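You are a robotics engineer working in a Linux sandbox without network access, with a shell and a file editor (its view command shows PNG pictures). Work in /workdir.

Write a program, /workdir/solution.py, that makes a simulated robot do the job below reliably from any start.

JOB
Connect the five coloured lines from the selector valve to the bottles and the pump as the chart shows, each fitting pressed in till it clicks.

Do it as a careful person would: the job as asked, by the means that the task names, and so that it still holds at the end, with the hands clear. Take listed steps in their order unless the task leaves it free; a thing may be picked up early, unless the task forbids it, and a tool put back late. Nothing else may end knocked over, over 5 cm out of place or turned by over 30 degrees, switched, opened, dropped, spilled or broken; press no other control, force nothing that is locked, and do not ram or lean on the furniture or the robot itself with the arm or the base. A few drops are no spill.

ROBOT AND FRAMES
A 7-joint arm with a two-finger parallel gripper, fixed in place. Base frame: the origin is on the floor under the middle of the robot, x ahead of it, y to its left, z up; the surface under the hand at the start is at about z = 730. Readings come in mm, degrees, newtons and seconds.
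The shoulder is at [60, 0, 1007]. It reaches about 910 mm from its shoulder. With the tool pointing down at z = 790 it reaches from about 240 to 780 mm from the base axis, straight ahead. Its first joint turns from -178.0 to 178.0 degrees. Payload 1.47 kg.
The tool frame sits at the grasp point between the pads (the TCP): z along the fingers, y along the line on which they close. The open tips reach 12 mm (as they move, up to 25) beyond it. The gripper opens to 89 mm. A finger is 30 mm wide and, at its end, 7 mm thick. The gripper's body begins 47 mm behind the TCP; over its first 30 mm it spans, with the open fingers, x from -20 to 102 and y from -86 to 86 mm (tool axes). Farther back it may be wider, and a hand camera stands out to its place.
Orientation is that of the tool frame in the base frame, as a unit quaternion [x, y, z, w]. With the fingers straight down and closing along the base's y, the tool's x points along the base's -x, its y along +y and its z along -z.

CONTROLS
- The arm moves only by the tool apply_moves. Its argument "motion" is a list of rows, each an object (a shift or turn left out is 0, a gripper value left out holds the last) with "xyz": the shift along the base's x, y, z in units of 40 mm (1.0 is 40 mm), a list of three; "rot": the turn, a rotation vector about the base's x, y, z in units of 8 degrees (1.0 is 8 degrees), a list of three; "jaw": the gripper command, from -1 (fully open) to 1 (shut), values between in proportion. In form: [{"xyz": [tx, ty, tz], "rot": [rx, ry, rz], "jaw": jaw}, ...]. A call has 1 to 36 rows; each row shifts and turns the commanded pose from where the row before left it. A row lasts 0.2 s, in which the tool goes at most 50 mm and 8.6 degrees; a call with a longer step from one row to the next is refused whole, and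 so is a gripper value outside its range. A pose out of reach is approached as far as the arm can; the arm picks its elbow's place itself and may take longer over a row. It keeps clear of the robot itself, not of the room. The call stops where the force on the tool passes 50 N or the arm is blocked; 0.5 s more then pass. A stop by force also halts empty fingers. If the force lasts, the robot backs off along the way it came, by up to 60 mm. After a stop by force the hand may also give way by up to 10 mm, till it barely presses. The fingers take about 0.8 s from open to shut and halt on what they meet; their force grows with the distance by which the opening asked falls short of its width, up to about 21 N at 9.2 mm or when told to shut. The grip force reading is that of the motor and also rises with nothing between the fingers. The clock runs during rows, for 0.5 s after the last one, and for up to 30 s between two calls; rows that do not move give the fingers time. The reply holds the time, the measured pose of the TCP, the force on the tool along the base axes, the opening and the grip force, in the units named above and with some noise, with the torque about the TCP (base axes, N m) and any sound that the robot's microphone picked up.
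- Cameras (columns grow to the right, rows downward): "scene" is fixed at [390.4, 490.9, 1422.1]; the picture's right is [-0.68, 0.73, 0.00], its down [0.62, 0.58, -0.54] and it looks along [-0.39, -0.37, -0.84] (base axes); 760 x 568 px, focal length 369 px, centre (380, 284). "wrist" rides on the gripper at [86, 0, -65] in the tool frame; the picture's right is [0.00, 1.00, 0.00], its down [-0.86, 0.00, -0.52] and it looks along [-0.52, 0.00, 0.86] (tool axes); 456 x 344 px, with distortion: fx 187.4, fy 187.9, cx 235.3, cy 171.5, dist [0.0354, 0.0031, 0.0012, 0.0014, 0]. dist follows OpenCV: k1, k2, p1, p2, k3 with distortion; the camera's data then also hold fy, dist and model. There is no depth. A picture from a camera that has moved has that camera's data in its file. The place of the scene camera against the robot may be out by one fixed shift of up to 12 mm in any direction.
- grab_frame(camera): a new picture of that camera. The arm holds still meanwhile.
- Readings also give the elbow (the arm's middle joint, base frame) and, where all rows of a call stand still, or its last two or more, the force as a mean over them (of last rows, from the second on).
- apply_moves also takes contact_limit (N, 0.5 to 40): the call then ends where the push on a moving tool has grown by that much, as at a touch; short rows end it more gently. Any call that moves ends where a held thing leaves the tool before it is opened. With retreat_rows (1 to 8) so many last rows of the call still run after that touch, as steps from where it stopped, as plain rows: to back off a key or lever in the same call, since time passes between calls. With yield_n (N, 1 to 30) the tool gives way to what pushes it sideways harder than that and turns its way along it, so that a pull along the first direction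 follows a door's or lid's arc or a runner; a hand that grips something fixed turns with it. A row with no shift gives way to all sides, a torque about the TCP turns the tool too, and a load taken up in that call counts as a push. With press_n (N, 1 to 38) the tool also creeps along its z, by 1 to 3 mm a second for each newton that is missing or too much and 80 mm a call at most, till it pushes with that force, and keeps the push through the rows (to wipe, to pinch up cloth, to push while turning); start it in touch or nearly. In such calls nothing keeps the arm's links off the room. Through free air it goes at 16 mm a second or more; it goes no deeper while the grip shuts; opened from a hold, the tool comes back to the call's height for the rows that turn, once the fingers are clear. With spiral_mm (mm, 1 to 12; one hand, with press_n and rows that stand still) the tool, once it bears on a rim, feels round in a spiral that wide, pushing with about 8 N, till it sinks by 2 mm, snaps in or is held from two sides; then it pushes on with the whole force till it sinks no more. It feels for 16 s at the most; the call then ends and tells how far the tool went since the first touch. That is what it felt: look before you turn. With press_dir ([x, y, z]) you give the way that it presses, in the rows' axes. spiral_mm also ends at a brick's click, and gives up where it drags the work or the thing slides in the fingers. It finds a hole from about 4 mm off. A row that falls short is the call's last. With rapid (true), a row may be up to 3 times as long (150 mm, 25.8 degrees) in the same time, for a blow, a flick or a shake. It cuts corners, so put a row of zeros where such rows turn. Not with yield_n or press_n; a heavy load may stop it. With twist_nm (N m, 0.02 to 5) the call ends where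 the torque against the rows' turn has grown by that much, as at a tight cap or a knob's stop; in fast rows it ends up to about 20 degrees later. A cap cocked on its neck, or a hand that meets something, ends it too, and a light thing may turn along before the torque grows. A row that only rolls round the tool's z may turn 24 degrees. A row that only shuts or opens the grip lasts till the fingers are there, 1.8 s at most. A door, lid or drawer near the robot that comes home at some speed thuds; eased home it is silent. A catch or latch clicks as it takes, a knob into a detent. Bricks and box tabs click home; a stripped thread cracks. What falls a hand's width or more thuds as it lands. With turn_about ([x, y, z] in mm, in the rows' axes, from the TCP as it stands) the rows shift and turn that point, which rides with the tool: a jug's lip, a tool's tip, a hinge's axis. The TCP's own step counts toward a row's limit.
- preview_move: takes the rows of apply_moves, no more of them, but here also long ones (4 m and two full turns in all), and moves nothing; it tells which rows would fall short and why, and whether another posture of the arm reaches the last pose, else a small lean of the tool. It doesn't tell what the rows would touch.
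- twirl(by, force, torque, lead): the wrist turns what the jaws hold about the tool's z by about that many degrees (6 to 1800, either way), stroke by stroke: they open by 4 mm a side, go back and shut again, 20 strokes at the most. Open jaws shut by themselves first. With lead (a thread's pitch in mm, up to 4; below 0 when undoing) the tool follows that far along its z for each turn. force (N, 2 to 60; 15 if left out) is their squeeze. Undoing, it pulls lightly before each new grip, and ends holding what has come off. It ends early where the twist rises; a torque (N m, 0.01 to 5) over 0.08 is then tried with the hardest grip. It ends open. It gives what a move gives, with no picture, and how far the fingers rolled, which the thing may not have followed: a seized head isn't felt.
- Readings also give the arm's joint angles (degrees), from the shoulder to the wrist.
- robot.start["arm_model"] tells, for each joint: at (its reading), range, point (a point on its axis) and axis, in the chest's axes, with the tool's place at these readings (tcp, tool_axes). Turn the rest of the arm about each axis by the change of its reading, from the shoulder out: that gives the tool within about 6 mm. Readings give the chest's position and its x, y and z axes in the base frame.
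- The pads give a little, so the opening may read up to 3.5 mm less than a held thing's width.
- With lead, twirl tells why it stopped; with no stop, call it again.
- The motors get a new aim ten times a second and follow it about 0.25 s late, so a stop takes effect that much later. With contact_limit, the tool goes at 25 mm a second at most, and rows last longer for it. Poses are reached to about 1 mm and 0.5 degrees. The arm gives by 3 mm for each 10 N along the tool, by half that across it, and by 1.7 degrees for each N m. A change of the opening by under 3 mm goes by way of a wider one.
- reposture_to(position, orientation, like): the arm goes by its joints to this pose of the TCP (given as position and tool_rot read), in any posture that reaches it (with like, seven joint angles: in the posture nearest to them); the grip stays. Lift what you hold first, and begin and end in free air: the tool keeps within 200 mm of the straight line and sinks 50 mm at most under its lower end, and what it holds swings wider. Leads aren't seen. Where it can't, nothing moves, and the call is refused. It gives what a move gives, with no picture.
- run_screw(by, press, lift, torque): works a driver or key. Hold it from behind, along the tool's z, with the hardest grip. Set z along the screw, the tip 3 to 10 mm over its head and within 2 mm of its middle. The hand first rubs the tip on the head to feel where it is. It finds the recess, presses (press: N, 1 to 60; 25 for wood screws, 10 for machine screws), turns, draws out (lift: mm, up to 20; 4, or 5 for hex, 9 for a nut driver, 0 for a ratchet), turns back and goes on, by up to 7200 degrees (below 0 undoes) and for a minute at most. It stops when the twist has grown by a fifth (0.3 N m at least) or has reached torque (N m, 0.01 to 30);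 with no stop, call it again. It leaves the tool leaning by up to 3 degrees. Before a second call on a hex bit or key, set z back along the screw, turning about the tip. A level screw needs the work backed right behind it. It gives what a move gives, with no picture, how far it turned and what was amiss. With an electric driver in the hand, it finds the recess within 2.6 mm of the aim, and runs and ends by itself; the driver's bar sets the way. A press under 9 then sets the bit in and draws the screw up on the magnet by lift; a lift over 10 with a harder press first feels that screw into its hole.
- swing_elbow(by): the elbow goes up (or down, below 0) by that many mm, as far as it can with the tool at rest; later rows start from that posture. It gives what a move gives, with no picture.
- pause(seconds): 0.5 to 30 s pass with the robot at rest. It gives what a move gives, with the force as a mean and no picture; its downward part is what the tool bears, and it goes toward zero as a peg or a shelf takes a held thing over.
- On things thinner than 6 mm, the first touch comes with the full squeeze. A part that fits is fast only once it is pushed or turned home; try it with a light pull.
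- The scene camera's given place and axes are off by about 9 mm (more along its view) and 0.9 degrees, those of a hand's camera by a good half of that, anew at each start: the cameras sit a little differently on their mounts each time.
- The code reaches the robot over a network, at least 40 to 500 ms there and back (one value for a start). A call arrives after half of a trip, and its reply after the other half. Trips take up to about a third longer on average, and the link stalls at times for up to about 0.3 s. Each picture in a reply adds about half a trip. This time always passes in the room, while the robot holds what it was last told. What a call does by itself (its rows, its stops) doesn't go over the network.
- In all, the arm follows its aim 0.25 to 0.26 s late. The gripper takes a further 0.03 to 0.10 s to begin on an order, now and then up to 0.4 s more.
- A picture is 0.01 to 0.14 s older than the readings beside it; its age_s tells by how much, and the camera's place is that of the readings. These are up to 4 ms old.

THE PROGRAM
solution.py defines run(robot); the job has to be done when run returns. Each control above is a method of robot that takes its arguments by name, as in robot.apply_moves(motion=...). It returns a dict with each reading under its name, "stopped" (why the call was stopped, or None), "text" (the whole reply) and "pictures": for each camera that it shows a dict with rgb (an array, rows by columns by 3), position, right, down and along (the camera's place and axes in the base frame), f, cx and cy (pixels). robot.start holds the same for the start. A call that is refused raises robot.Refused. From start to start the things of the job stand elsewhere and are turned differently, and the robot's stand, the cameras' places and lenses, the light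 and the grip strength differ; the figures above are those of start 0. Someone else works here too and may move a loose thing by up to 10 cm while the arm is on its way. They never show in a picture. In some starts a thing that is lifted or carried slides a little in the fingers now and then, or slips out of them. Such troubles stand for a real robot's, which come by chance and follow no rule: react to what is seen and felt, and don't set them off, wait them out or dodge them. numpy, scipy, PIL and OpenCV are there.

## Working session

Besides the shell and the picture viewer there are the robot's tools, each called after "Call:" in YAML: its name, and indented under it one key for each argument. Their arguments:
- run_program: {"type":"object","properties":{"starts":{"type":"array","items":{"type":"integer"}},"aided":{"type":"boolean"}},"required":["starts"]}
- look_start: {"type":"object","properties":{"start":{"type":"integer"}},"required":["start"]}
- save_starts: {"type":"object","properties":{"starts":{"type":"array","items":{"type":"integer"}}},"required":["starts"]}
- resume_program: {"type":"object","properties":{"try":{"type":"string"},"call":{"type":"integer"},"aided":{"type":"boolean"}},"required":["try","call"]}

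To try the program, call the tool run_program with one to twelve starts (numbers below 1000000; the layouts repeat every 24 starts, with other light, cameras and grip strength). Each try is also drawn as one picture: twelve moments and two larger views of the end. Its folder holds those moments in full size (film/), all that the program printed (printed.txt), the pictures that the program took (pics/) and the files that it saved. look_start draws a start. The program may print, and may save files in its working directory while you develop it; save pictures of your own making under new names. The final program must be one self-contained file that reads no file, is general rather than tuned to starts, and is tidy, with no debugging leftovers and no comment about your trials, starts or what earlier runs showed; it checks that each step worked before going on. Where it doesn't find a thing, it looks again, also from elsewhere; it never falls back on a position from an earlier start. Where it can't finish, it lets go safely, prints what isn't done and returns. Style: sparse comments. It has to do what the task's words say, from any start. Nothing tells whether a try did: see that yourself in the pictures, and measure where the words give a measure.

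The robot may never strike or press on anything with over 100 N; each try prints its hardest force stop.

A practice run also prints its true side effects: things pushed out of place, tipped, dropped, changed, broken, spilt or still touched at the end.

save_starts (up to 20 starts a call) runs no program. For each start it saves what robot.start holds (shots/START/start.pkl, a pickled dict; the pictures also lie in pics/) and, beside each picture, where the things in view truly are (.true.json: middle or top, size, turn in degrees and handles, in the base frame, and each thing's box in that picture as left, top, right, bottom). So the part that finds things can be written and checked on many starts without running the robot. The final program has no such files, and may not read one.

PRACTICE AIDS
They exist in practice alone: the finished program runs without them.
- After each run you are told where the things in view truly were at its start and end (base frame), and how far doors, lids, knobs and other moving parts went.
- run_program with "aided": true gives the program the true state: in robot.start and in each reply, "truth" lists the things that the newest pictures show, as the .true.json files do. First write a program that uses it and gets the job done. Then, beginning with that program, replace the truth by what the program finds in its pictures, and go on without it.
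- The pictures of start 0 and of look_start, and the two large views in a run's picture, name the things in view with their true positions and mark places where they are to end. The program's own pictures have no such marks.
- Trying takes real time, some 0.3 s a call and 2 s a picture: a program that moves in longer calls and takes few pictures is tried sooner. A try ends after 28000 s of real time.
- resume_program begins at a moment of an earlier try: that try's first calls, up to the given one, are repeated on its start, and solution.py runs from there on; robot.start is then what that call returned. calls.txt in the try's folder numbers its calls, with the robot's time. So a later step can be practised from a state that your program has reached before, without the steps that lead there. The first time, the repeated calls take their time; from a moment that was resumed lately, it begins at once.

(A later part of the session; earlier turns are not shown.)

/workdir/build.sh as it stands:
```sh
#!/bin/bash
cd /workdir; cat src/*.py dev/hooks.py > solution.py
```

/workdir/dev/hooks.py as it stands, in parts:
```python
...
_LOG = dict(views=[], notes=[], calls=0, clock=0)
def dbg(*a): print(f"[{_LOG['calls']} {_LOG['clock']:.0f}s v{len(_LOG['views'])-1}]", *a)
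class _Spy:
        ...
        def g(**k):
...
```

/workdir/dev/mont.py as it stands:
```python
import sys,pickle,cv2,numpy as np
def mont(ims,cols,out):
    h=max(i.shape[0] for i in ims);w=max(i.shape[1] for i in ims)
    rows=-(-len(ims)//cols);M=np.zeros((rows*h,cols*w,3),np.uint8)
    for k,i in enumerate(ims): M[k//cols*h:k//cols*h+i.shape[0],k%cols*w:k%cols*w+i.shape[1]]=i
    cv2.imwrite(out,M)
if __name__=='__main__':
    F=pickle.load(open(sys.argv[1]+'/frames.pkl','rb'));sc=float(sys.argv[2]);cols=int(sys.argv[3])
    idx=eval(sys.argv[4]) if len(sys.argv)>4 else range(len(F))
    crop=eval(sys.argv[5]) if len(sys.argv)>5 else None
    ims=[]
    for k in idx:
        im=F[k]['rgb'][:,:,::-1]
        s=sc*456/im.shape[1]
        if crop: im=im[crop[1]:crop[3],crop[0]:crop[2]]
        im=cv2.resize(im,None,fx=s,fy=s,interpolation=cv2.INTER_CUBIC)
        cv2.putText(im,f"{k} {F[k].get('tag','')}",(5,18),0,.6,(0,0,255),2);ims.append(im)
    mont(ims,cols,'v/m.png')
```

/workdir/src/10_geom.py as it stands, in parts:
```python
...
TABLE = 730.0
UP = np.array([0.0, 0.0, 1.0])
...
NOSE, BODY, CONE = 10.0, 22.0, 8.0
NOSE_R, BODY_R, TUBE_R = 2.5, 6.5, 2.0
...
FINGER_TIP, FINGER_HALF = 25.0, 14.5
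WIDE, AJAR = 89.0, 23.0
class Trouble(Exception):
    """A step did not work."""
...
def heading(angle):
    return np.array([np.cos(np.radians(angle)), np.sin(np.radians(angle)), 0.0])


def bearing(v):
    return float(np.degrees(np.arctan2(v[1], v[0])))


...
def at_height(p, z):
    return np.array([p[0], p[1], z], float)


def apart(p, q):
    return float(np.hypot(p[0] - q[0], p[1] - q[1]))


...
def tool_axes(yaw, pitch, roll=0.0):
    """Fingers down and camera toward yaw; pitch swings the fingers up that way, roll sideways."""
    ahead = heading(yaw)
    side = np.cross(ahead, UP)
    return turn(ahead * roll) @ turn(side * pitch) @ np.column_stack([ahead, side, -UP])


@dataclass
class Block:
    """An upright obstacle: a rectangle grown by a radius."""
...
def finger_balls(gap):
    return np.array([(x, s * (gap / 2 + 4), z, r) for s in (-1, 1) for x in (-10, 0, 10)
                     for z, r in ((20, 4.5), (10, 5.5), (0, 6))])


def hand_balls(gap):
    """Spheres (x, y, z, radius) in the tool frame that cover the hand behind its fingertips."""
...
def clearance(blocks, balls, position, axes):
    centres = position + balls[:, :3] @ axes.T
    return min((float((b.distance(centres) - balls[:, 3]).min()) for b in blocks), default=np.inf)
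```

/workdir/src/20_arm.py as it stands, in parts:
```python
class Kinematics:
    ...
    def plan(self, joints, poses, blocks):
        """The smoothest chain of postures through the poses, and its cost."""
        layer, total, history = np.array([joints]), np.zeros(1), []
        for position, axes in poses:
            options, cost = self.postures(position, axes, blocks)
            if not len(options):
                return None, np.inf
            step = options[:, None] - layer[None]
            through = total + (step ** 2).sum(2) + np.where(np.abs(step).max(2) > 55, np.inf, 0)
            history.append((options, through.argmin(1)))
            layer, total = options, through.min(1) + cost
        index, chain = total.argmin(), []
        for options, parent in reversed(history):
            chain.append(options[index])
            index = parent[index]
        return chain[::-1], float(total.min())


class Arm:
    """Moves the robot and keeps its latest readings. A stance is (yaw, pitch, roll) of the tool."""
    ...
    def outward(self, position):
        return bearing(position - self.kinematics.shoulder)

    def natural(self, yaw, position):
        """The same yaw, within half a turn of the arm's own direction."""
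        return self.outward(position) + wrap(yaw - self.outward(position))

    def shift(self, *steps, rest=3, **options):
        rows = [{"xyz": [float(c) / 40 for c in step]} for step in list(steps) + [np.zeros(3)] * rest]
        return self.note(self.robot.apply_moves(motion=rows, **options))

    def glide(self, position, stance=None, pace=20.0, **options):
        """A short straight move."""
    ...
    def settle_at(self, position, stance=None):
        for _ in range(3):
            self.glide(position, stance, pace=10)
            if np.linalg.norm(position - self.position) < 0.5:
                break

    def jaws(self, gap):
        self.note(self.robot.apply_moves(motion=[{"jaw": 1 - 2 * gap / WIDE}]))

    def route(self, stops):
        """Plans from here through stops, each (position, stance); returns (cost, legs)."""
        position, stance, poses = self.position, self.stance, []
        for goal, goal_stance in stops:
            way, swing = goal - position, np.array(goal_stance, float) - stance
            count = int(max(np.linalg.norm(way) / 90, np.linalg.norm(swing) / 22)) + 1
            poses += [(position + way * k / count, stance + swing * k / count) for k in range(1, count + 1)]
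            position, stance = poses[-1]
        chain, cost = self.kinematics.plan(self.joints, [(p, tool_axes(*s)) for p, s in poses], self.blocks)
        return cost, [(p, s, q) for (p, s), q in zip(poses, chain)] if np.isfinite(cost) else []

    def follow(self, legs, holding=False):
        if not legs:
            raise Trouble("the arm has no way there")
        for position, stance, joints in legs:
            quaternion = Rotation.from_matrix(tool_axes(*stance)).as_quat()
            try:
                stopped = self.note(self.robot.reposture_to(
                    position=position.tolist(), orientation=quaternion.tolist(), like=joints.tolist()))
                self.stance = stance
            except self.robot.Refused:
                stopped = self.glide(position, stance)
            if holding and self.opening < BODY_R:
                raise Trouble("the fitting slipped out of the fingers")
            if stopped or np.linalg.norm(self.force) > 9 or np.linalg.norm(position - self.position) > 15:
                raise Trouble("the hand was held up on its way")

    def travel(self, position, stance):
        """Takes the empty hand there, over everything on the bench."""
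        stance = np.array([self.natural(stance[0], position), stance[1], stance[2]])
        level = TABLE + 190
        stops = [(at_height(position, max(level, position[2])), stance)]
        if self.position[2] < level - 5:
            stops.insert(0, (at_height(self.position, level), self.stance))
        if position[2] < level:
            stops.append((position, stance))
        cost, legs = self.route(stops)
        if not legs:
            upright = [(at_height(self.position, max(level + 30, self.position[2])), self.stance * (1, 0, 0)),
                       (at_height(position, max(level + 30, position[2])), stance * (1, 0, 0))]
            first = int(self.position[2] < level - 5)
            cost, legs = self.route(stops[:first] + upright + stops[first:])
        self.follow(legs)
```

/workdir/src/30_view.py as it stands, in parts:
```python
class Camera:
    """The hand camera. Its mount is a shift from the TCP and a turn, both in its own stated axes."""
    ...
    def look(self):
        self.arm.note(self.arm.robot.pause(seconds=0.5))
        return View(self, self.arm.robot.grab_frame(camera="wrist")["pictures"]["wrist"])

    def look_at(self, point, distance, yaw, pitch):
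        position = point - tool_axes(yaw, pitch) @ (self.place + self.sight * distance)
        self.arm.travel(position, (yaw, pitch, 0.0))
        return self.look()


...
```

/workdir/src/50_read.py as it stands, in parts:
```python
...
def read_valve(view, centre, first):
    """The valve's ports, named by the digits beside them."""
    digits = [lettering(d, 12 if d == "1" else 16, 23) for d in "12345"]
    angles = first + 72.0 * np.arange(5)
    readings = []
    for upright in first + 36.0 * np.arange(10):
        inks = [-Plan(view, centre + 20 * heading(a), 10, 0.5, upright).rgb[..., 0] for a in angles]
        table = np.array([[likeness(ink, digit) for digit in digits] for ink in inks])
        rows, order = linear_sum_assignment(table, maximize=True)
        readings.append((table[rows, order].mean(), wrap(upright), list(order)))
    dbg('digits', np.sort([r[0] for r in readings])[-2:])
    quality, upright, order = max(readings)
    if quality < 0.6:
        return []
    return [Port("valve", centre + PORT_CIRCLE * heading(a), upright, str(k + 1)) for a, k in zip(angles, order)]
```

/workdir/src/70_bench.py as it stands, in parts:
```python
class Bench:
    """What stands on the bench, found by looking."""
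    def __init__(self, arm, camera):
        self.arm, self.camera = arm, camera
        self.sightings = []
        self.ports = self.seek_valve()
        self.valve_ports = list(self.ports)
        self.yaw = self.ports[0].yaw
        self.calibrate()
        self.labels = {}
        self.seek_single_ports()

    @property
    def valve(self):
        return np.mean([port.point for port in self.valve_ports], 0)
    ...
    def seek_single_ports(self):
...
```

```bash
cd /workdir && cat runs/011_start3/printed.txt | tail -30; python3 dev/mont.py runs/011_start3 1 4; ls runs/011_start3; cat shots/0/pics/*wrist.true.json | head -60
```

```text
[8 10s v1] valve? [309.89 603.02 790.  ] (array([306.89, 598.02, 790.  ]), 45)
[14 17s v2] digits [0.68 0.83]
[20 24s v3] calib 10 0.014 [-0.47  0.02  0.61  0.05  0.3   0.06] [307.59 597.45 790.86]
[26 32s v4] calib 15 0.027 [-0.39  0.01  1.69  0.09  0.34  0.25] [307.79 597.56 790.39]
[31 38s v5] calib 20 0.024 [-0.14  0.07  1.73  0.1   0.28  0.24] [307.82 597.52 790.37]
[38 48s v6] calib 25 0.017 [-0.54  0.04  2.77  0.08  0.38  0.09] [307.82 597.52 790.5 ]
[50 63s v8] port? bottle [425.82 335.52 840.  ] [423.95 339.03 840.  ]
[56 71s v9] port? bottle [445.82 451.52 840.  ] [443.73 453.74 840.  ]
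[61 76s v10] port? pump [358.82 487.52 830.  ] [357.41 489.17 830.  ]
[68 84s v11] port? bottle [225.82 686.52 840.  ] [225.55 685.8  840.  ]
[73 91s v12] port? bottle [165.82 746.52 840.  ] [165.55 745.69 840.  ]
[73 91s v12] calib 50 0.046 [0.68 0.72 5.52 0.25 0.09 0.03] [307.84 597.49 790.46]
[73 91s v12] [array([423.79, 338.38, 840.04]), array([443.63, 453.09, 840.39]), array([357.43, 488.55, 829.87]), array([225.73, 685.08, 840.64]), array([165.75, 744.94, 840.85])]
[85 108s v14] real time 46 cpu 5
calls.txt
film
film.png
frames.pkl
log.pkl
pics
printed.txt
solution.py
{"time_s": 0.0, "things": [{"name": "red line", "centre": [60.0, 425.0, 732.0], "corners": [[-73.0, 546.0, 736.0], [193.0, 304.0, 736.0], [193.0, 304.0, 736.0], [-73.0, 546.0, 736.0]], "top_z": 736.0, "box": [177, -5, 305, 149]}, {"name": "red fitting", "centre": [-88.0, 559.0, 736.0], "size": [14.0, 14.0, 40.0], "yaw": 48.0, "tilt": 90, "foot_top_z": [727.0, 745.0]}, {"name": "red fitting", "centre": [208.0, 290.0, 736.0], "size": [14.0, 14.0, 40.0], "yaw": 48.0, "tilt": 90, "foot_top_z": [727.0, 745.0], "box": [169, 147, 180, 160]}, {"name": "white line", "centre": [133.0, 443.0, 732.0], "corners": [[0.0, 564.0, 736.0], [267.0, 323.0, 736.0], [267.0, 323.0, 736.0], [0.0, 564.0, 736.0]], "top_z": 736.0, "box": [190, 47, 310, 176]}, {"name": "white fitting", "centre": [-15.0, 577.0, 736.0], "size": [14.0, 14.0, 40.0], "yaw": 48.0, "tilt": 90, "foot_top_z": [727.0, 745.0], "box": [309, 23, 331, 48]}, {"name": "white fitting", "centre": [282.0, 309.0, 736.0], "size": [14.0, 14.0, 40.0], "yaw": 48.0, "tilt": 90, "foot_top_z": [727.0, 745.0], "box": [182, 174, 192, 185]}, {"name": "yellow line", "centre": [102.0, 498.0, 732.0], "corners": [[-25.0, 625.0, 736.0], [229.0, 371.0, 736.0], [229.0, 371.0, 736.0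], [-25.0, 625.0, 736.0]], "top_z": 736.0, "box": [208, 27, 351, 162]}, {"name": "yellow fitting", "centre": [-40.0, 639.0, 736.0], "size": [14.0, 14.0, 40.0], "yaw": 45.0, "tilt": 90, "foot_top_z": [727.0, 745.0], "box": [350, 2, 377, 29]}, {"name": "yellow fitting", "centre": [243.0, 356.0, 736.0], "size": [14.0, 14.0, 40.0], "yaw": 45.0, "tilt": 90, "foot_top_z": [727.0, 745.0], "box": [198, 161, 210, 172]}, {"name": "blue line", "centre": [136.0, 515.0, 732.0], "corners": [[9.0, 643.0, 736.0], [264.0, 388.0, 736.0], [264.0, 388.0, 736.0], [9.0, 643.0, 736.0]], "top_z": 736.0, "box": [216, 52, 355, 175]}, {"name": "blue fitting", "centre": [-5.0, 657.0, 736.0], "size": [14.0, 14.0, 40.0], "yaw": 45.0, "tilt": 90, "foot_top_z": [727.0, 745.0], "box": [353, 30, 379, 54]}, {"name": "blue fitting", "centre": [278.0, 374.0, 736.0], "size": [14.0, 14.0, 40.0], "yaw": 45.0, "tilt": 90, "foot_top_z": [727.0, 745.0], "box": [206, 173, 217, 183]}, {"name": "green line", "centre": [151.0, 562.0, 732.0], "corners": [[22.0, 687.0, 736.0], [280.0, 436.0, 736.0], [280.0, 436.0, 736.0], [22.0, 687.0, 736.0]], "top_z": 736.0, "box": [235, 60, 378, 181]}, {"name": "green fitting", "centre": [7.0, 701.0, 736.0], "size": [14.0, 14.0, 40.0], "yaw": 46.0, "tilt": 90, "foot_top_z": [727.0, 745.0], "box": [376, 39, 403, 61]}, {"name": "green fitting", "centre": [294.0, 422.0, 736.0], "size": [14.0, 14.0, 40.0], "yaw": 46.0, "tilt": 90, "foot_top_z": [727.0, 745.0], "box": [225, 179, 236, 189]}]}
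```

View /workdir/v/m.png

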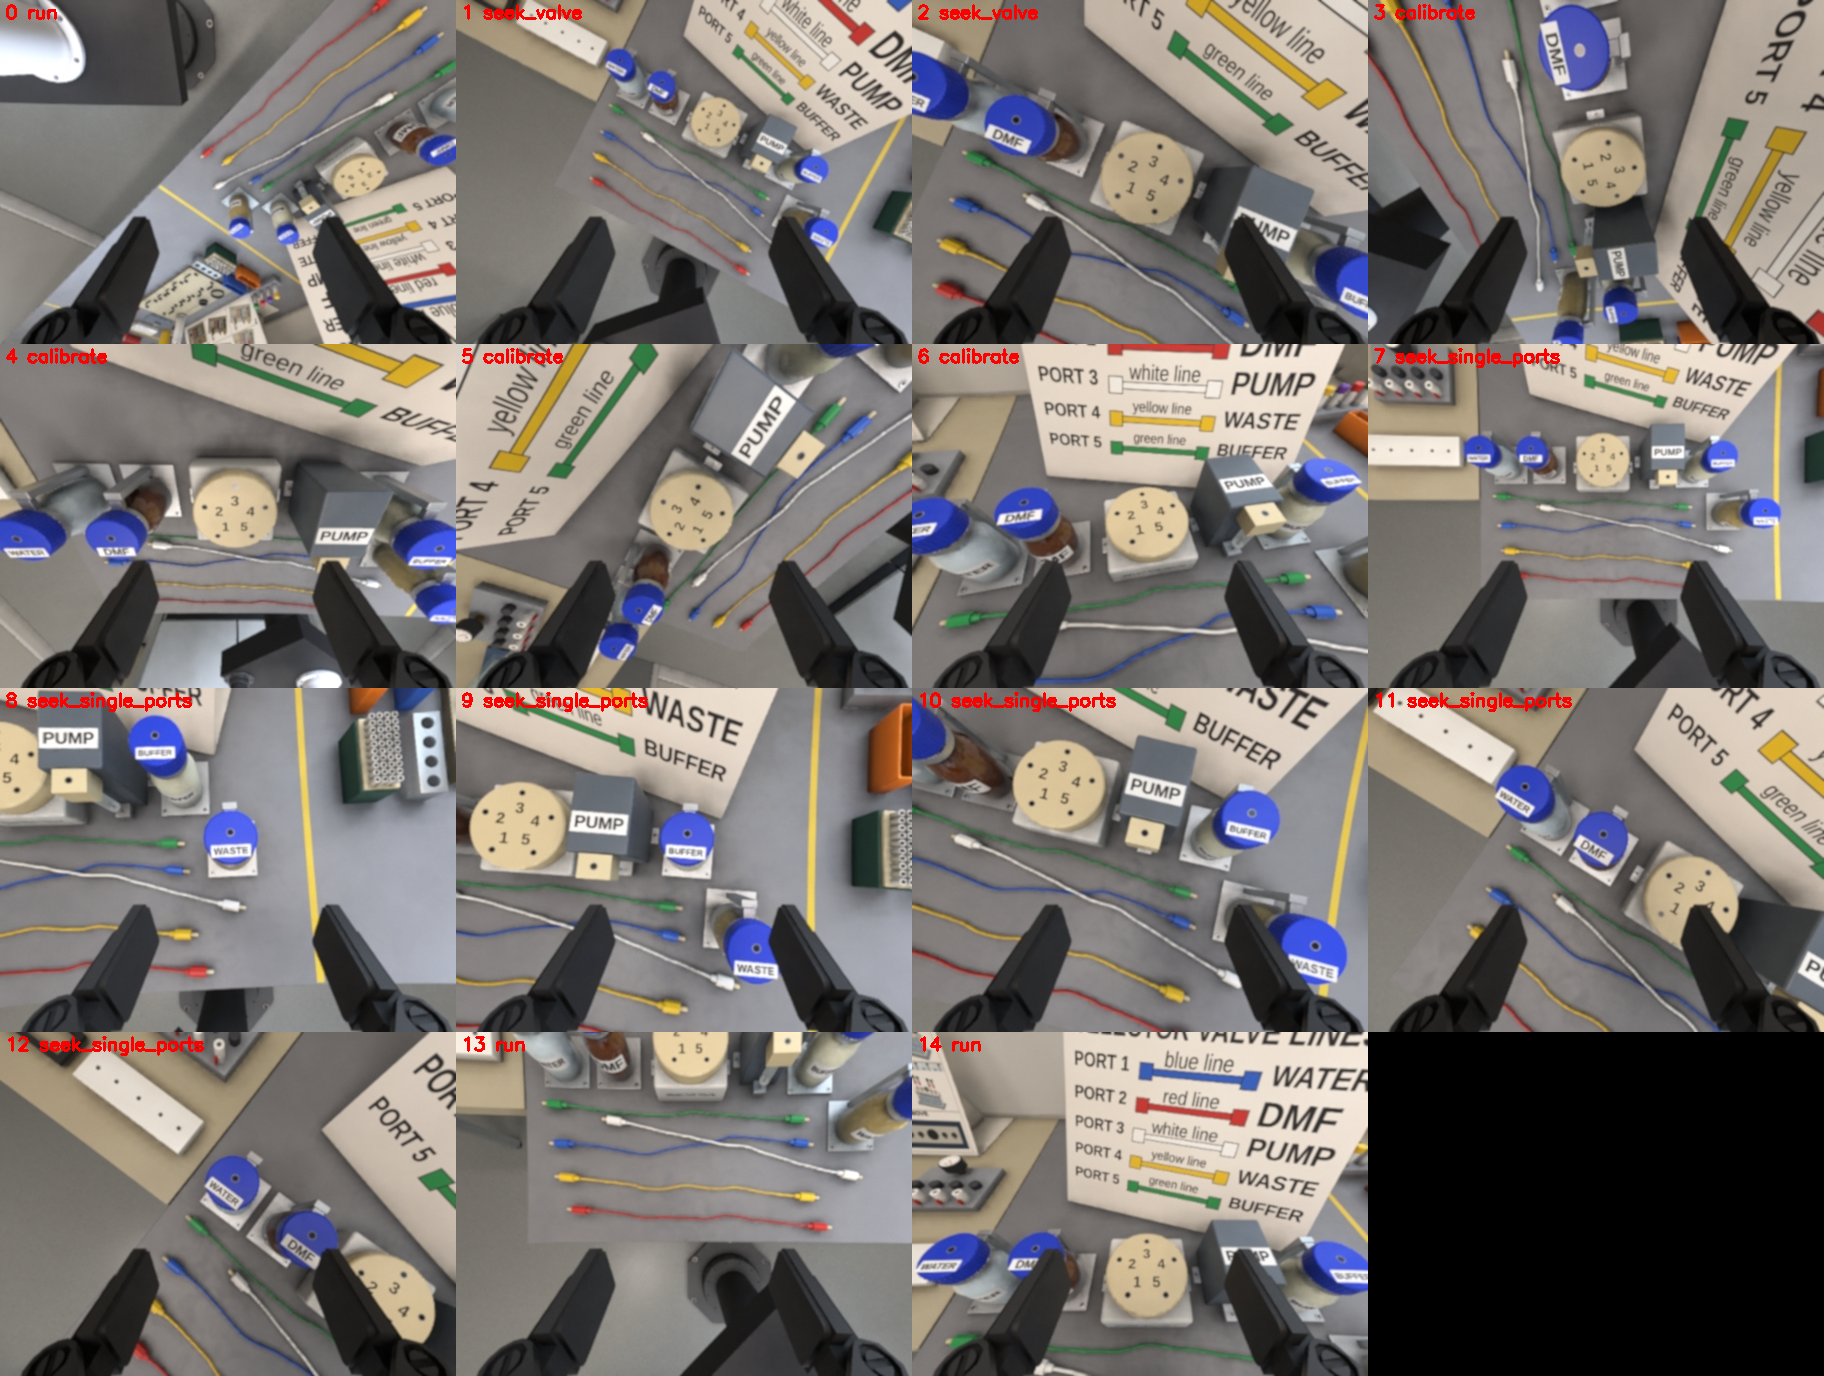

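```bash
cd /workdir && for r in 007 008 009 010; do echo == $r; cut -c1-170 runs/${r}_start0/printed.txt | head -48; done
```

```text
== 007
clock: 48.6
position: [195.3, 620.6, 811.6]
tool_rot: [0.786, 0.17, 0.582, -0.124]
wrist_force: [-0.3, 0.5, -0.5]
mean force: [-0.18, -1.22, 7.72]
moment: [0.03, -0.02, -0.02]
opening: 13.0
gripper_force: 20.8
joint angles: [120.5, 48.2, -31.3, 103.3, -80.7, 48.1, 144.2]
elbow: [-41.1, 228.6, 1167.2]
joints allow a turn about the tool's z of: [30.0, -320.0]
the tool went since the first touch: [-6.3, -0.7, -10.8]
chest position: [-0.0, -0.0, 1007.1]
chest axes: [[1.0, 0.0, 0.0], [0.0, 1.0, 0.0], [0.0, 0.0, 1.0]]
heard: snap
stopped in row 3: it sank and bears again, or is held from two sides; the commanded pose is now the measured one
[([218.0, 631.0, 801.0], 7), ([209.0, 348.0, 737.0], 86)]
50.8 [195.3, 620.6, 811.6] F [0.25, -0.4, 0.47] M [0.0, 0.1, -0.02] op 13.0  
52.5 [195.4, 620.6, 811.7] F [0.39, 0.55, -2.44] M [-0.01, 0.12, -0.01] op 13.0  
54.3 [195.5, 620.6, 811.8] F [0.32, 0.65, -6.39] M [-0.09, 0.22, 0.01] op 13.0  
[([218.0, 631.0, 801.0], 6), ([209.0, 348.0, 737.0], 86)]
== 008
56.5 [195.4, 620.7, 811.9] F [-0.34, -1.77, -3.59] M [-0.04, 0.11, -0.02] op 12.7  
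57.9 [194.9, 621.5, 811.9] F [0.03, -0.29, -0.66] M [-0.01, 0.01, 0.06] op 24.7  
[([219.0, 631.0, 801.0], 3), ([209.0, 348.0, 737.0], 86)]
go [160.  605.8 823.7] -> [161.1, 604.9, 822.5] err 0.0 F [-0.4, 0.2, 0.1] op 24.7 0.1 q [124.1, 44.4, -29.9, 106.8, -78.8, 51.9, 143.6] None t 60.3
[([219.0, 631.0, 801.0], 3), ([209.0, 348.0, 737.0], 86)]
go [120.2 544.5 900. ] -> [119.8, 544.9, 900.1] err 0.4 F [-0.5, -0.1, -0.2] op 24.7 0.0 q [121.3, 15.7, -24.9, 121.3, -63.2, 47.1, 119.5] None t 62.9
[([219.0, 631.0, 801.0], 3), ([209.0, 348.0, 737.0], 86)]
go [176.8 388.9 900. ] -> [176.4, 389.3, 901.4] err 0.45 F [0.1, -0.5, 0.0] op 24.7 0.1 q [114.1, -23.1, -37.6, 154.1, -63.9, 32.7, 82.8] None t 65.9
[([219.0, 631.0, 801.0], 3), ([209.0, 348.0, 737.0], 86)]
[{'name': 'red line', 'centre': [252.0, 519.0, 777.0], 'corners': [[212.0, 368.0, 738.0], [212.0, 368.0, 738.0], [266.0, 592.0, 825.0], [218.0, 631.0, 821.0]], 'top_z': 8
== 009
go [198.3 621.1 825. ] -> [198.7, 621.1, 824.9] err 0.0 F [0.0, -0.9, 0.0] op 12.4 21.2 q [119.9, 44.8, -32.2, 104.8, -80.0, 44.7, 141.0] None t 39.9
[(196.4, 621.7, 822.6, 3.47), (197.6, 621.0, 822.2, 3.08), (198.1, 621.2, 821.6, 1.44), (198.2, 621.4, 821.1, 1.73), (199.2, 621.5, 821.2, 1.97), (199.4, 621.5, 821.0, 1.
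[(196.2, 622.6, 822.7, 3.65), (197.0, 622.8, 822.5, 3.98), (197.0, 622.4, 822.4, 3.21), (197.9, 622.5, 822.3, 3.82), (198.9, 622.0, 821.0, 1.74), (199.7, 622.2, 820.8, 1.
[(196.3, 620.8, 822.4, 3.3), (196.4, 621.3, 822.4, 3.6), (197.4, 620.9, 822.5, 3.54), (198.3, 620.7, 822.4, 3.35), (199.0, 620.2, 822.5, 2.88), (199.2, 621.2, 821.3, 2.21
[(196.3, 622.9, 822.3, 3.26), (196.6, 623.2, 822.1, 3.75), (197.6, 623.2, 822.3, 2.69), (198.7, 622.0, 820.8, 1.93), (199.1, 622.0, 820.6, 1.58), (199.8, 622.3, 821.0, 1.
[(195.7, 620.1, 822.3, 3.51), (197.4, 620.5, 821.9, 3.63), (197.7, 620.4, 822.1, 2.91), (198.0, 620.3, 822.1, 3.35), (198.7, 620.0, 822.1, 3.56), (199.8, 619.7, 822.2, 3.
106.04913926124573
== 010
go [199.1 621.5 824. ] -> [199.4, 621.8, 823.9] err 0.0 F [0.0, -0.9, 0.0] op 12.4 21.2 q [119.7, 45.1, -32.2, 104.6, -80.0, 44.6, 141.1] None t 39.9
41.7 [199.4, 622.0, 823.0] F [0.15, -0.19, -0.25] M [-0.01, -0.01, -0.01] op 12.4  
43.4 [199.3, 622.2, 822.1] F [0.06, -0.2, 0.44] M [-0.03, 0.02, 0.03] op 12.4  
45.1 [199.1, 621.8, 821.5] F [-0.54, -0.11, 1.45] M [0.0, -0.04, 0.0] op 12.4  
46.8 [199.1, 622.0, 820.8] F [-0.23, -0.16, 2.27] M [-0.03, -0.01, -0.01] op 12.4  
48.6 [199.1, 621.8, 819.7] F [-0.14, -0.35, 3.65] M [0.01, -0.07, -0.01] op 12.4  
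50.3 [199.2, 621.7, 819.4] F [-0.62, 0.22, 4.0] M [0.02, -0.06, 0.01] op 12.4  
52.1 [198.9, 621.9, 818.7] F [-0.45, -1.09, 4.84] M [0.03, -0.07, -0.05] op 12.4  
53.8 [198.9, 621.8, 818.4] F [-1.01, -0.66, 5.47] M [0.05, -0.08, 0.01] op 12.4  
55.5 [199.0, 621.8, 817.8] F [-1.01, -1.9, 7.3] M [-0.02, -0.12, -0.01] op 12.4  
57.3 [199.0, 621.8, 817.6] F [-1.26, -2.36, 8.01] M [-0.04, -0.13, -0.04] op 12.4  
59.0 [198.9, 621.6, 817.1] F [-1.46, -1.84, 8.78] M [0.0, -0.13, -0.04] op 12.4  
60.8 [198.9, 621.6, 816.9] F [-1.86, -1.89, 9.28] M [0.01, -0.12, 0.03] op 12.4  
62.5 [199.0, 621.8, 816.5] F [-1.85, -2.33, 10.5] M [0.01, -0.2, -0.04] op 12.4  
64.3 [199.0, 621.9, 813.3] F [-1.41, -1.17, 8.05] M [0.08, -0.11, -0.01] op 12.4  {'heard': 'snap'}
66.0 [199.0, 621.9, 812.5] F [-1.76, -1.53, 8.31] M [0.05, -0.16, -0.03] op 12.4  
67.7 [198.9, 621.9, 812.5] F [-1.75, -1.88, 9.69] M [0.04, -0.17, -0.02] op 12.4  
69.5 [198.9, 621.9, 812.4] F [-2.45, -3.04, 11.31] M [0.06, -0.17, -0.03] op 12.4  
71.2 [198.9, 621.9, 812.4] F [-2.64, -3.41, 12.82] M [0.0, -0.19, -0.04] op 12.4  
72.9 [198.8, 622.0, 812.3] F [-2.82, -4.46, 14.25] M [0.01, -0.23, -0.07] op 12.4  
74.7 [198.8, 622.0, 812.3] F [-3.15, -3.92, 14.43] M [0.0, -0.25, -0.07] op 12.4  
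76.4 [198.8, 622.0, 812.2] F [-3.24, -4.92, 16.08] M [0.02, -0.32, -0.06] op 12.4  
78.1 [198.8, 622.0, 812.2] F [-3.71, -5.85, 17.97] M [0.02, -0.3, -0.1] op 12.4  
79.9 [198.7, 622.1, 812.1] F [-4.42, -7.24, 20.75] M [-0.04, -0.35, -0.1] op 12.4  
[([220.0, 632.0, 800.0], 1), ([209.0, 348.0, 737.0], 86)]
82.3 [199.0, 622.1, 812.4] F [-0.92, -0.42, 6.48] M [0.07, -0.2, 0.01] op 12.4  
84.2 [199.8, 620.4, 812.4] F [0.39, -4.0, 2.03] M [0.06, -0.07, 0.25] op 24.6  
go [148.5 596.4 832.2] -> [147.7, 596.9, 829.7] err 0.66 F [0.6, 0.0, -0.5] op 24.5 0.0 q [125.0, 41.0, -29.4, 109.1, -77.4, 51.2, 141.6] None t 86.0
go [147.7 596.9 889.7] -> [148.0, 597.3, 890.0] err 0.28 F [-0.4, -0.4, 0.2] op 24.5 0.0 q [125.7, 32.5, -30.0, 111.2, -77.2, 53.5, 135.3] None t 87.7
[125.7, 32.5, -30.0, 111.2, -77.2, 53.5, 135.3]
clock: 88.9
position: [148.0, 597.3, 890.0]
tool_rot: [0.799, 0.176, 0.562, -0.124]
wrist_force: [-0.9, -0.1, -0.1]
moment: [-0.01, 0.02, 0.02]
opening: 24.5
gripper_force: 0.2
joint angles: [124.2, 32.1, -28.2, 111.2, -78.0, 54.4, 135.5]
elbow: [-27.5, 178.8, 1231.2]
chest position: [-0.2, -0.1, 1006.8]
chest axes: [[1.0, 0.0, 0.0], [0.0, 1.0, 0.0], [0.0, 0.0, 1.0]]
clock: 95.0
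position: [148.4, 597.0, 889.9]
tool_rot: [0.799, 0.177, 0.562, -0.123]
wrist_force: [-1.4, -0.4, -0.2]
moment: [-0.04, 0.0, -0.01]
opening: 24.5
gripper_force: 0.1
```

```bash
cd /workdir && python3 - <<'EOF'
import re
s=open('src/20_arm.py').read()
i=s.index('    def route(self, stops):')
j=s.index('    def follow(self')
s=s[:i]+'''    def route(self, stops, later=()):
        """Legs from here through stops, each (position, stance), in postures that also suit the later stops."""
        here = [(self.position, self.stance)]
        poses = waypoints(here + list(stops) + list(later), 90, 22)
        chain = self.kinematics.plan(self.joints, [(p, tool_axes(*s)) for p, s in poses], self.blocks)
        return [(p, s, q) for (p, s), q in zip(waypoints(here + list(stops), 90, 22), chain)]

'''+s[j:]
i=s.index('    def travel(self')
s=s[:i]+'''    def travel(self, position, stance, later=()):
        """Takes the empty hand there, over everything on the bench."""
        stance = np.array([self.natural(stance[0], position), stance[1], stance[2]])
        level = TABLE + 190
        rise = [(at_height(self.position, level), self.stance)] if self.position[2] < level - 5 else []
        stops = [(at_height(position, level), stance)] if position[2] < level else []
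        stops.append((position, stance))
        upright = [(at_height(self.position, max(level + 30, self.position[2])), self.stance * (1, 0, 0)),
                   (at_height(position, max(level + 30, position[2])), stance * (1, 0, 0))]
        self.follow(self.route(rise + stops, later) or self.route(rise + upright + stops, later))


'''
s=s.replace('''"""The smoothest chain of postures through the poses, and its cost."""''','''"""The smoothest chain of postures through the poses; empty if there is none."""''')
s=s.replace("return None, np.inf","return []").replace("return chain[::-1], float(total.min())","return chain[::-1] if np.isfinite(total.min()) else []")
open('src/20_arm.py','w').write(s)
s=open('src/10_geom.py').read()
s=s.replace('''@dataclass
class Block:''','''def waypoints(stops, step, swing):
    """Poses (position, stance) after the first stop, at most so many mm and degrees apart."""
    poses = []
    for (p, s), (q, t) in zip(stops, stops[1:]):
        s, t = np.array(s, float), np.array(t, float)
        count = int(max(np.linalg.norm(q - p) / step, np.linalg.norm(t - s) / swing)) + 1
        poses += [(p + (q - p) * k / count, s + (t - s) * k / count) for k in range(1, count + 1)]
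    return poses


@dataclass
class Block:''')
open('src/10_geom.py','w').write(s)
s=open('src/70_bench.py').read()
s=s.replace('''        self.seek_single_ports()

''','''        self.seek_single_ports()
        arm.blocks += self.obstacles()

''',1)
s=s.rstrip()+'''

    def obstacles(self):
        ahead, valve = heading(self.yaw), self.valve
        blocks = [Block(valve, valve[2], 50), Block(valve, TABLE + 36, 0, (56, 56), self.yaw)]
        for port in self.ports:
            point, top = port.point, port.point[2]
            if port.kind == "pump":
                blocks += [Block(point, top, 0, (13, 17), self.yaw),
                           Block(point + 51 * ahead, top, 0, (40, 29), self.yaw)]
            elif port.kind == "bottle":
                blocks += [Block(point, top, 28), Block(point + 32 * ahead, top, 0, (7, 9), self.yaw),
                           Block(point, TABLE + 6, 0, (40, 37), self.yaw)]
        return blocks


'''
open('src/70_bench.py','w').write(s)
EOF
cat > src/60_lines.py <<'EOF'
@dataclass(eq=False)
class Fitting:
    """The middle of a fitting's body, and its axis toward the nose."""
    colour: str
    centre: np.ndarray
    axis: np.ndarray

    @property
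    def tip(self):
        return self.centre + self.axis * (BODY / 2 + NOSE)


def true_fittings(truth, colour):
    line = [t for t in truth if t['name'] == colour + ' line']
    out = []
    for t in truth:
        if t['name'] == colour + ' fitting' and t['tilt'] > 45:
            c = np.array(t['centre'], float)
            d = heading(t['yaw'] + 90)
            out.append(Fitting(colour, c, d))
    return out


EOF
cat > src/80_hand.py <<'EOF'
def grasp_pose(fitting, lean):
    """The pads on the body's sides, behind its shoulder and just over the table; camera on the tube's side."""
    along = heading(bearing(fitting.axis))
    stance = np.array([bearing(-along), -lean, 0.0])
    axes = tool_axes(*stance)
    position = fitting.centre + along * (BODY / 2 - 2 - axes @ (-FINGER_HALF, 0, FINGER_TIP) @ along)
    return at_height(position, TABLE + 0.7 - axes[2] @ (FINGER_HALF, 0, FINGER_TIP)), stance


class Plugger:
    """Picks fittings up and presses them into ports."""

    def __init__(self, arm, camera, bench):
        self.arm, self.camera, self.bench = arm, camera, bench
        self.balls = np.vstack([finger_balls(AJAR), hand_balls(AJAR)])
        self.held = None

    def room(self, position, stance):
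        return clearance(self.arm.blocks, self.balls, position, tool_axes(*stance))

    def over_port(self, held, port, yaw, height):
        """The pose that holds the fitting upright with its tip that high over the port."""
        stance = np.array([yaw, np.degrees(np.arctan2(-held.axis[0], held.axis[2])), 0.0])
        return port.point + height * UP - tool_axes(*stance) @ held.tip, stance

    def plug_yaw(self, held, port):
        others = [b for b in self.arm.blocks if apart(b.centre, port.point) > 1 and b.top > port.point[2] + 1]

        def merit(yaw):
            position, stance = self.over_port(held, port, yaw, -NOSE)
            room = min(clearance(others, finger_balls(AJAR), position, tool_axes(*stance)) + 3,
                       clearance(self.arm.blocks, hand_balls(AJAR), position, tool_axes(*stance)))
            return min(room, 14) - 0.05 * abs(yaw - self.arm.outward(port.point))

        yaw = max(self.bench.yaw + np.arange(-45, 46, 5), key=merit)
        dbg('plug yaw', yaw, round(merit(yaw), 1))
        return yaw

    def carry_stops(self, held, port, yaw, position, stance):
        """The lowest clear way from the table to just over the port."""
        end = self.over_port(held, port, yaw, 10)
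        for lift in range(0, 161, 20):
            front = end[0] - 70 * heading(yaw) + UP * (12 + lift / 2)
            stops = [(position + UP * (45 + lift), stance), (front, end[1])]
            if min(self.room(*pose) for pose in waypoints(stops, 15, 6)) > 14:
                break
        return stops + [end]

    def pick(self, fitting, port):
        arm = self.arm
        leans = (20, 14, 8) if port.kind == "valve" else (10, 5, 0)
        rooms = [min(self.room(p + UP * h, s) for h in (0, 30, 60)) for p, s in (grasp_pose(fitting, a) for a in leans)]
        dbg('rooms', np.round(rooms))
        lean = leans[int(np.argmax(np.minimum(rooms, 5)))]
        if max(rooms) < 1:
            raise Trouble("no room")
        position, stance = grasp_pose(fitting, lean)
        stance[0] = arm.natural(stance[0], position)
        axes = tool_axes(*stance)
        held = Fitting(fitting.colour, (fitting.centre - position) @ axes, fitting.axis @ axes)
        yaw = self.plug_yaw(held, port)
        stops = self.carry_stops(held, port, yaw, position, stance)
        arm.jaws(AJAR)
        arm.travel(position + 35 * UP, stance, later=stops)
        info(step='pre'); self.camera.look()
        arm.settle_at(position + 4 * UP, stance)
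        arm.shift(*[-UP] * 8, contact_limit=3)
        dbg('touch', arm.position - position, arm.force)
        arm.settle_at(at_height(position, arm.position[2] + 0.7))
        arm.jaws(0)
        info(step='grasp'); self.camera.look()
        dbg('grasp', arm.position - position, arm.force, arm.opening)
        self.held = Fitting(fitting.colour, (fitting.centre - arm.position) @ arm.axes * (1, 0, 1), held.axis)
        arm.glide(position + 25 * UP, pace=8)
        arm.follow(arm.route(stops[:-1], stops[-1:]), holding=True)
        info(step='front'); self.camera.look()
        arm.glide(*stops[-1], pace=12)
        info(step='over'); self.camera.look()
        return yaw

    def press(self, port, yaw, offset):
        arm = self.arm
        position, stance = self.over_port(self.held, port, yaw, 2)
        arm.settle_at(position + offset, stance)
        arm.sounds, idle, touched, trace = "", arm.force, None, []
        start = arm.position
        for count in range(1, 25):
            push = arm.force - idle
            arm.shift(np.array([0.2 * push[0], 0.2 * push[1], -1.5]))
            push = arm.force - idle
            trace.append((round(position[2] - 2 - arm.position[2], 1), round(push[2], 1)))
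            if touched is None and push[2] > 1.2:
                touched = arm.position[2]
            if "snap" in arm.sounds or push[2] > 20 or (push[2] > 5.5 and touched - arm.position[2] < 0.8):
                break
        dbg('press', offset[:2], ' '.join(f'{a}/{b}' for a, b in trace), (arm.position - position)[:2])
        if "snap" in arm.sounds:
            return idle
        arm.shift(UP * 1.5 * count)
        return None

    def ease(self, goal):
        for _ in range(6):
            excess = self.arm.force - goal
            if np.linalg.norm(excess) < 1.2:
                break
            self.arm.shift(np.clip(excess * (0.3, 0.3, 0.6), -4, 4))

    def insert(self, port, yaw):
        arm = self.arm
        grid = [(1.5 * i, 1.7 * (j + i % 2 / 2)) for i in range(-4, 5) for j in range(-3, 3)]
        for along, across in sorted(grid, key=lambda g: np.hypot(g[0], 1.8 * g[1]))[:17]:
            idle = self.press(port, yaw, along * heading(yaw) + across * heading(yaw + 90))
            if idle is not None:
                break
        else:
            raise Trouble("the fitting did not go in")
        seat = arm.position[2]
        self.ease(idle - 4 * UP)
        dbg('pull', arm.force - idle, round(arm.position[2] - seat, 1))
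        self.ease(idle)
        arm.jaws(AJAR)
        port.plugged = True
        arm.blocks.append(Block(port.point, port.point[2] + BODY + CONE, BODY_R))
        arm.glide(arm.position - 60 * arm.axes[:, 2], pace=10)
        info(step='done'); self.camera.look()


EOF
cat > src/90_run.py <<'EOF'
def run(robot):
    arm = Arm(robot)
    camera = Camera(arm)
    b = Bench(arm, camera)
    arm.travel(at_height(b.valve - 60 * heading(b.yaw), TABLE + 200), (b.yaw, 70, 0))
    info(step='chart'); camera.look()
    left = heading(b.yaw + 90)
    for port, name in zip(sorted(b.ports[5:], key=lambda p: p.point @ left), "WASTE BUFFER PUMP DMF WATER".split()):
        port.name = name
    ports = {p.name: p for p in b.ports}
    hand = Plugger(arm, camera, b)
    for number, colour, name in (("3", "white", "PUMP"), ("2", "red", "DMF"), ("4", "yellow", "WASTE"), ("1", "blue", "WATER"), ("5", "green", "BUFFER")):
        for port in (ports[number], ports[name]):
            info(step='overview', colour=colour, port=port.name)
            view = camera.look_at(at_height(b.valve - 190 * heading(b.yaw), TABLE), 310, b.yaw, 31)
            fs = true_fittings(view.truth, colour)
            dbg(colour, port.name, [(t['centre'], t.get('yaw'), t['tilt']) for t in view.truth if t['name'] == colour + ' fitting'])
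            f = max(fs, key=lambda f: apart(f.centre, ports[name].point))
            f.centre[2] = max(f.centre[2], 736.4)
            ref = np.mean([g.centre for g in fs], 0) if len(fs) > 1 else b.valve - 60 * heading(b.yaw)
            f.axis *= np.sign(f.axis @ (f.centre - ref))
            f.centre -= f.axis
            try:
                hand.insert(port, hand.pick(f, port))
            except Trouble as e:
                dbg('TROUBLE', e)
                arm.jaws(AJAR)
                break
    info(step='end')
    view = camera.look_at(at_height(b.valve - 100 * heading(b.yaw), TABLE), 330, b.yaw, 31)
EOF
cat >> dev/hooks.py <<'EOF'
def info(**k): _LOG.setdefault('info', {}).update(k)
EOF
./build.sh; python3 -c "import solution"; cat runs/008_start0/printed.txt | tail -1 | cut -c1-900
```

```text
[{'name': 'red line', 'centre': [252.0, 519.0, 777.0], 'corners': [[212.0, 368.0, 738.0], [212.0, 368.0, 738.0], [266.0, 592.0, 825.0], [218.0, 631.0, 821.0]], 'top_z': 846.0}, {'name': 'red fitting', 'centre': [219.0, 631.0, 801.0], 'size': [14.0, 14.0, 40.0], 'yaw': 48.0, 'tilt': 3, 'foot_top_z': [781.0, 822.0]}, {'name': 'red fitting', 'centre': [209.0, 348.0, 737.0], 'size': [14.0, 14.0, 40.0], 'yaw': -20.0, 'tilt': 86, 'foot_top_z': [727.0, 747.0]}, {'name': 'white line', 'centre': [133.0, 443.0, 732.0], 'corners': [[0.0, 564.0, 736.0], [267.0, 323.0, 736.0], [267.0, 323.0, 736.0], [0.0, 564.0, 736.0]], 'top_z': 736.0}, {'name': 'white fitting', 'centre': [-15.0, 577.0, 736.0], 'size': [14.0, 14.0, 40.0], 'yaw': 48.0, 'tilt': 90, 'foot_top_z': [727.0, 745.0]}, {'name': 'white fitting', 'centre': [282.0, 309.0, 736.0], 'size': [14.0, 14.0, 40.0], 'yaw': 48.0, 'tilt': 90, 'foot_top_z'
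```

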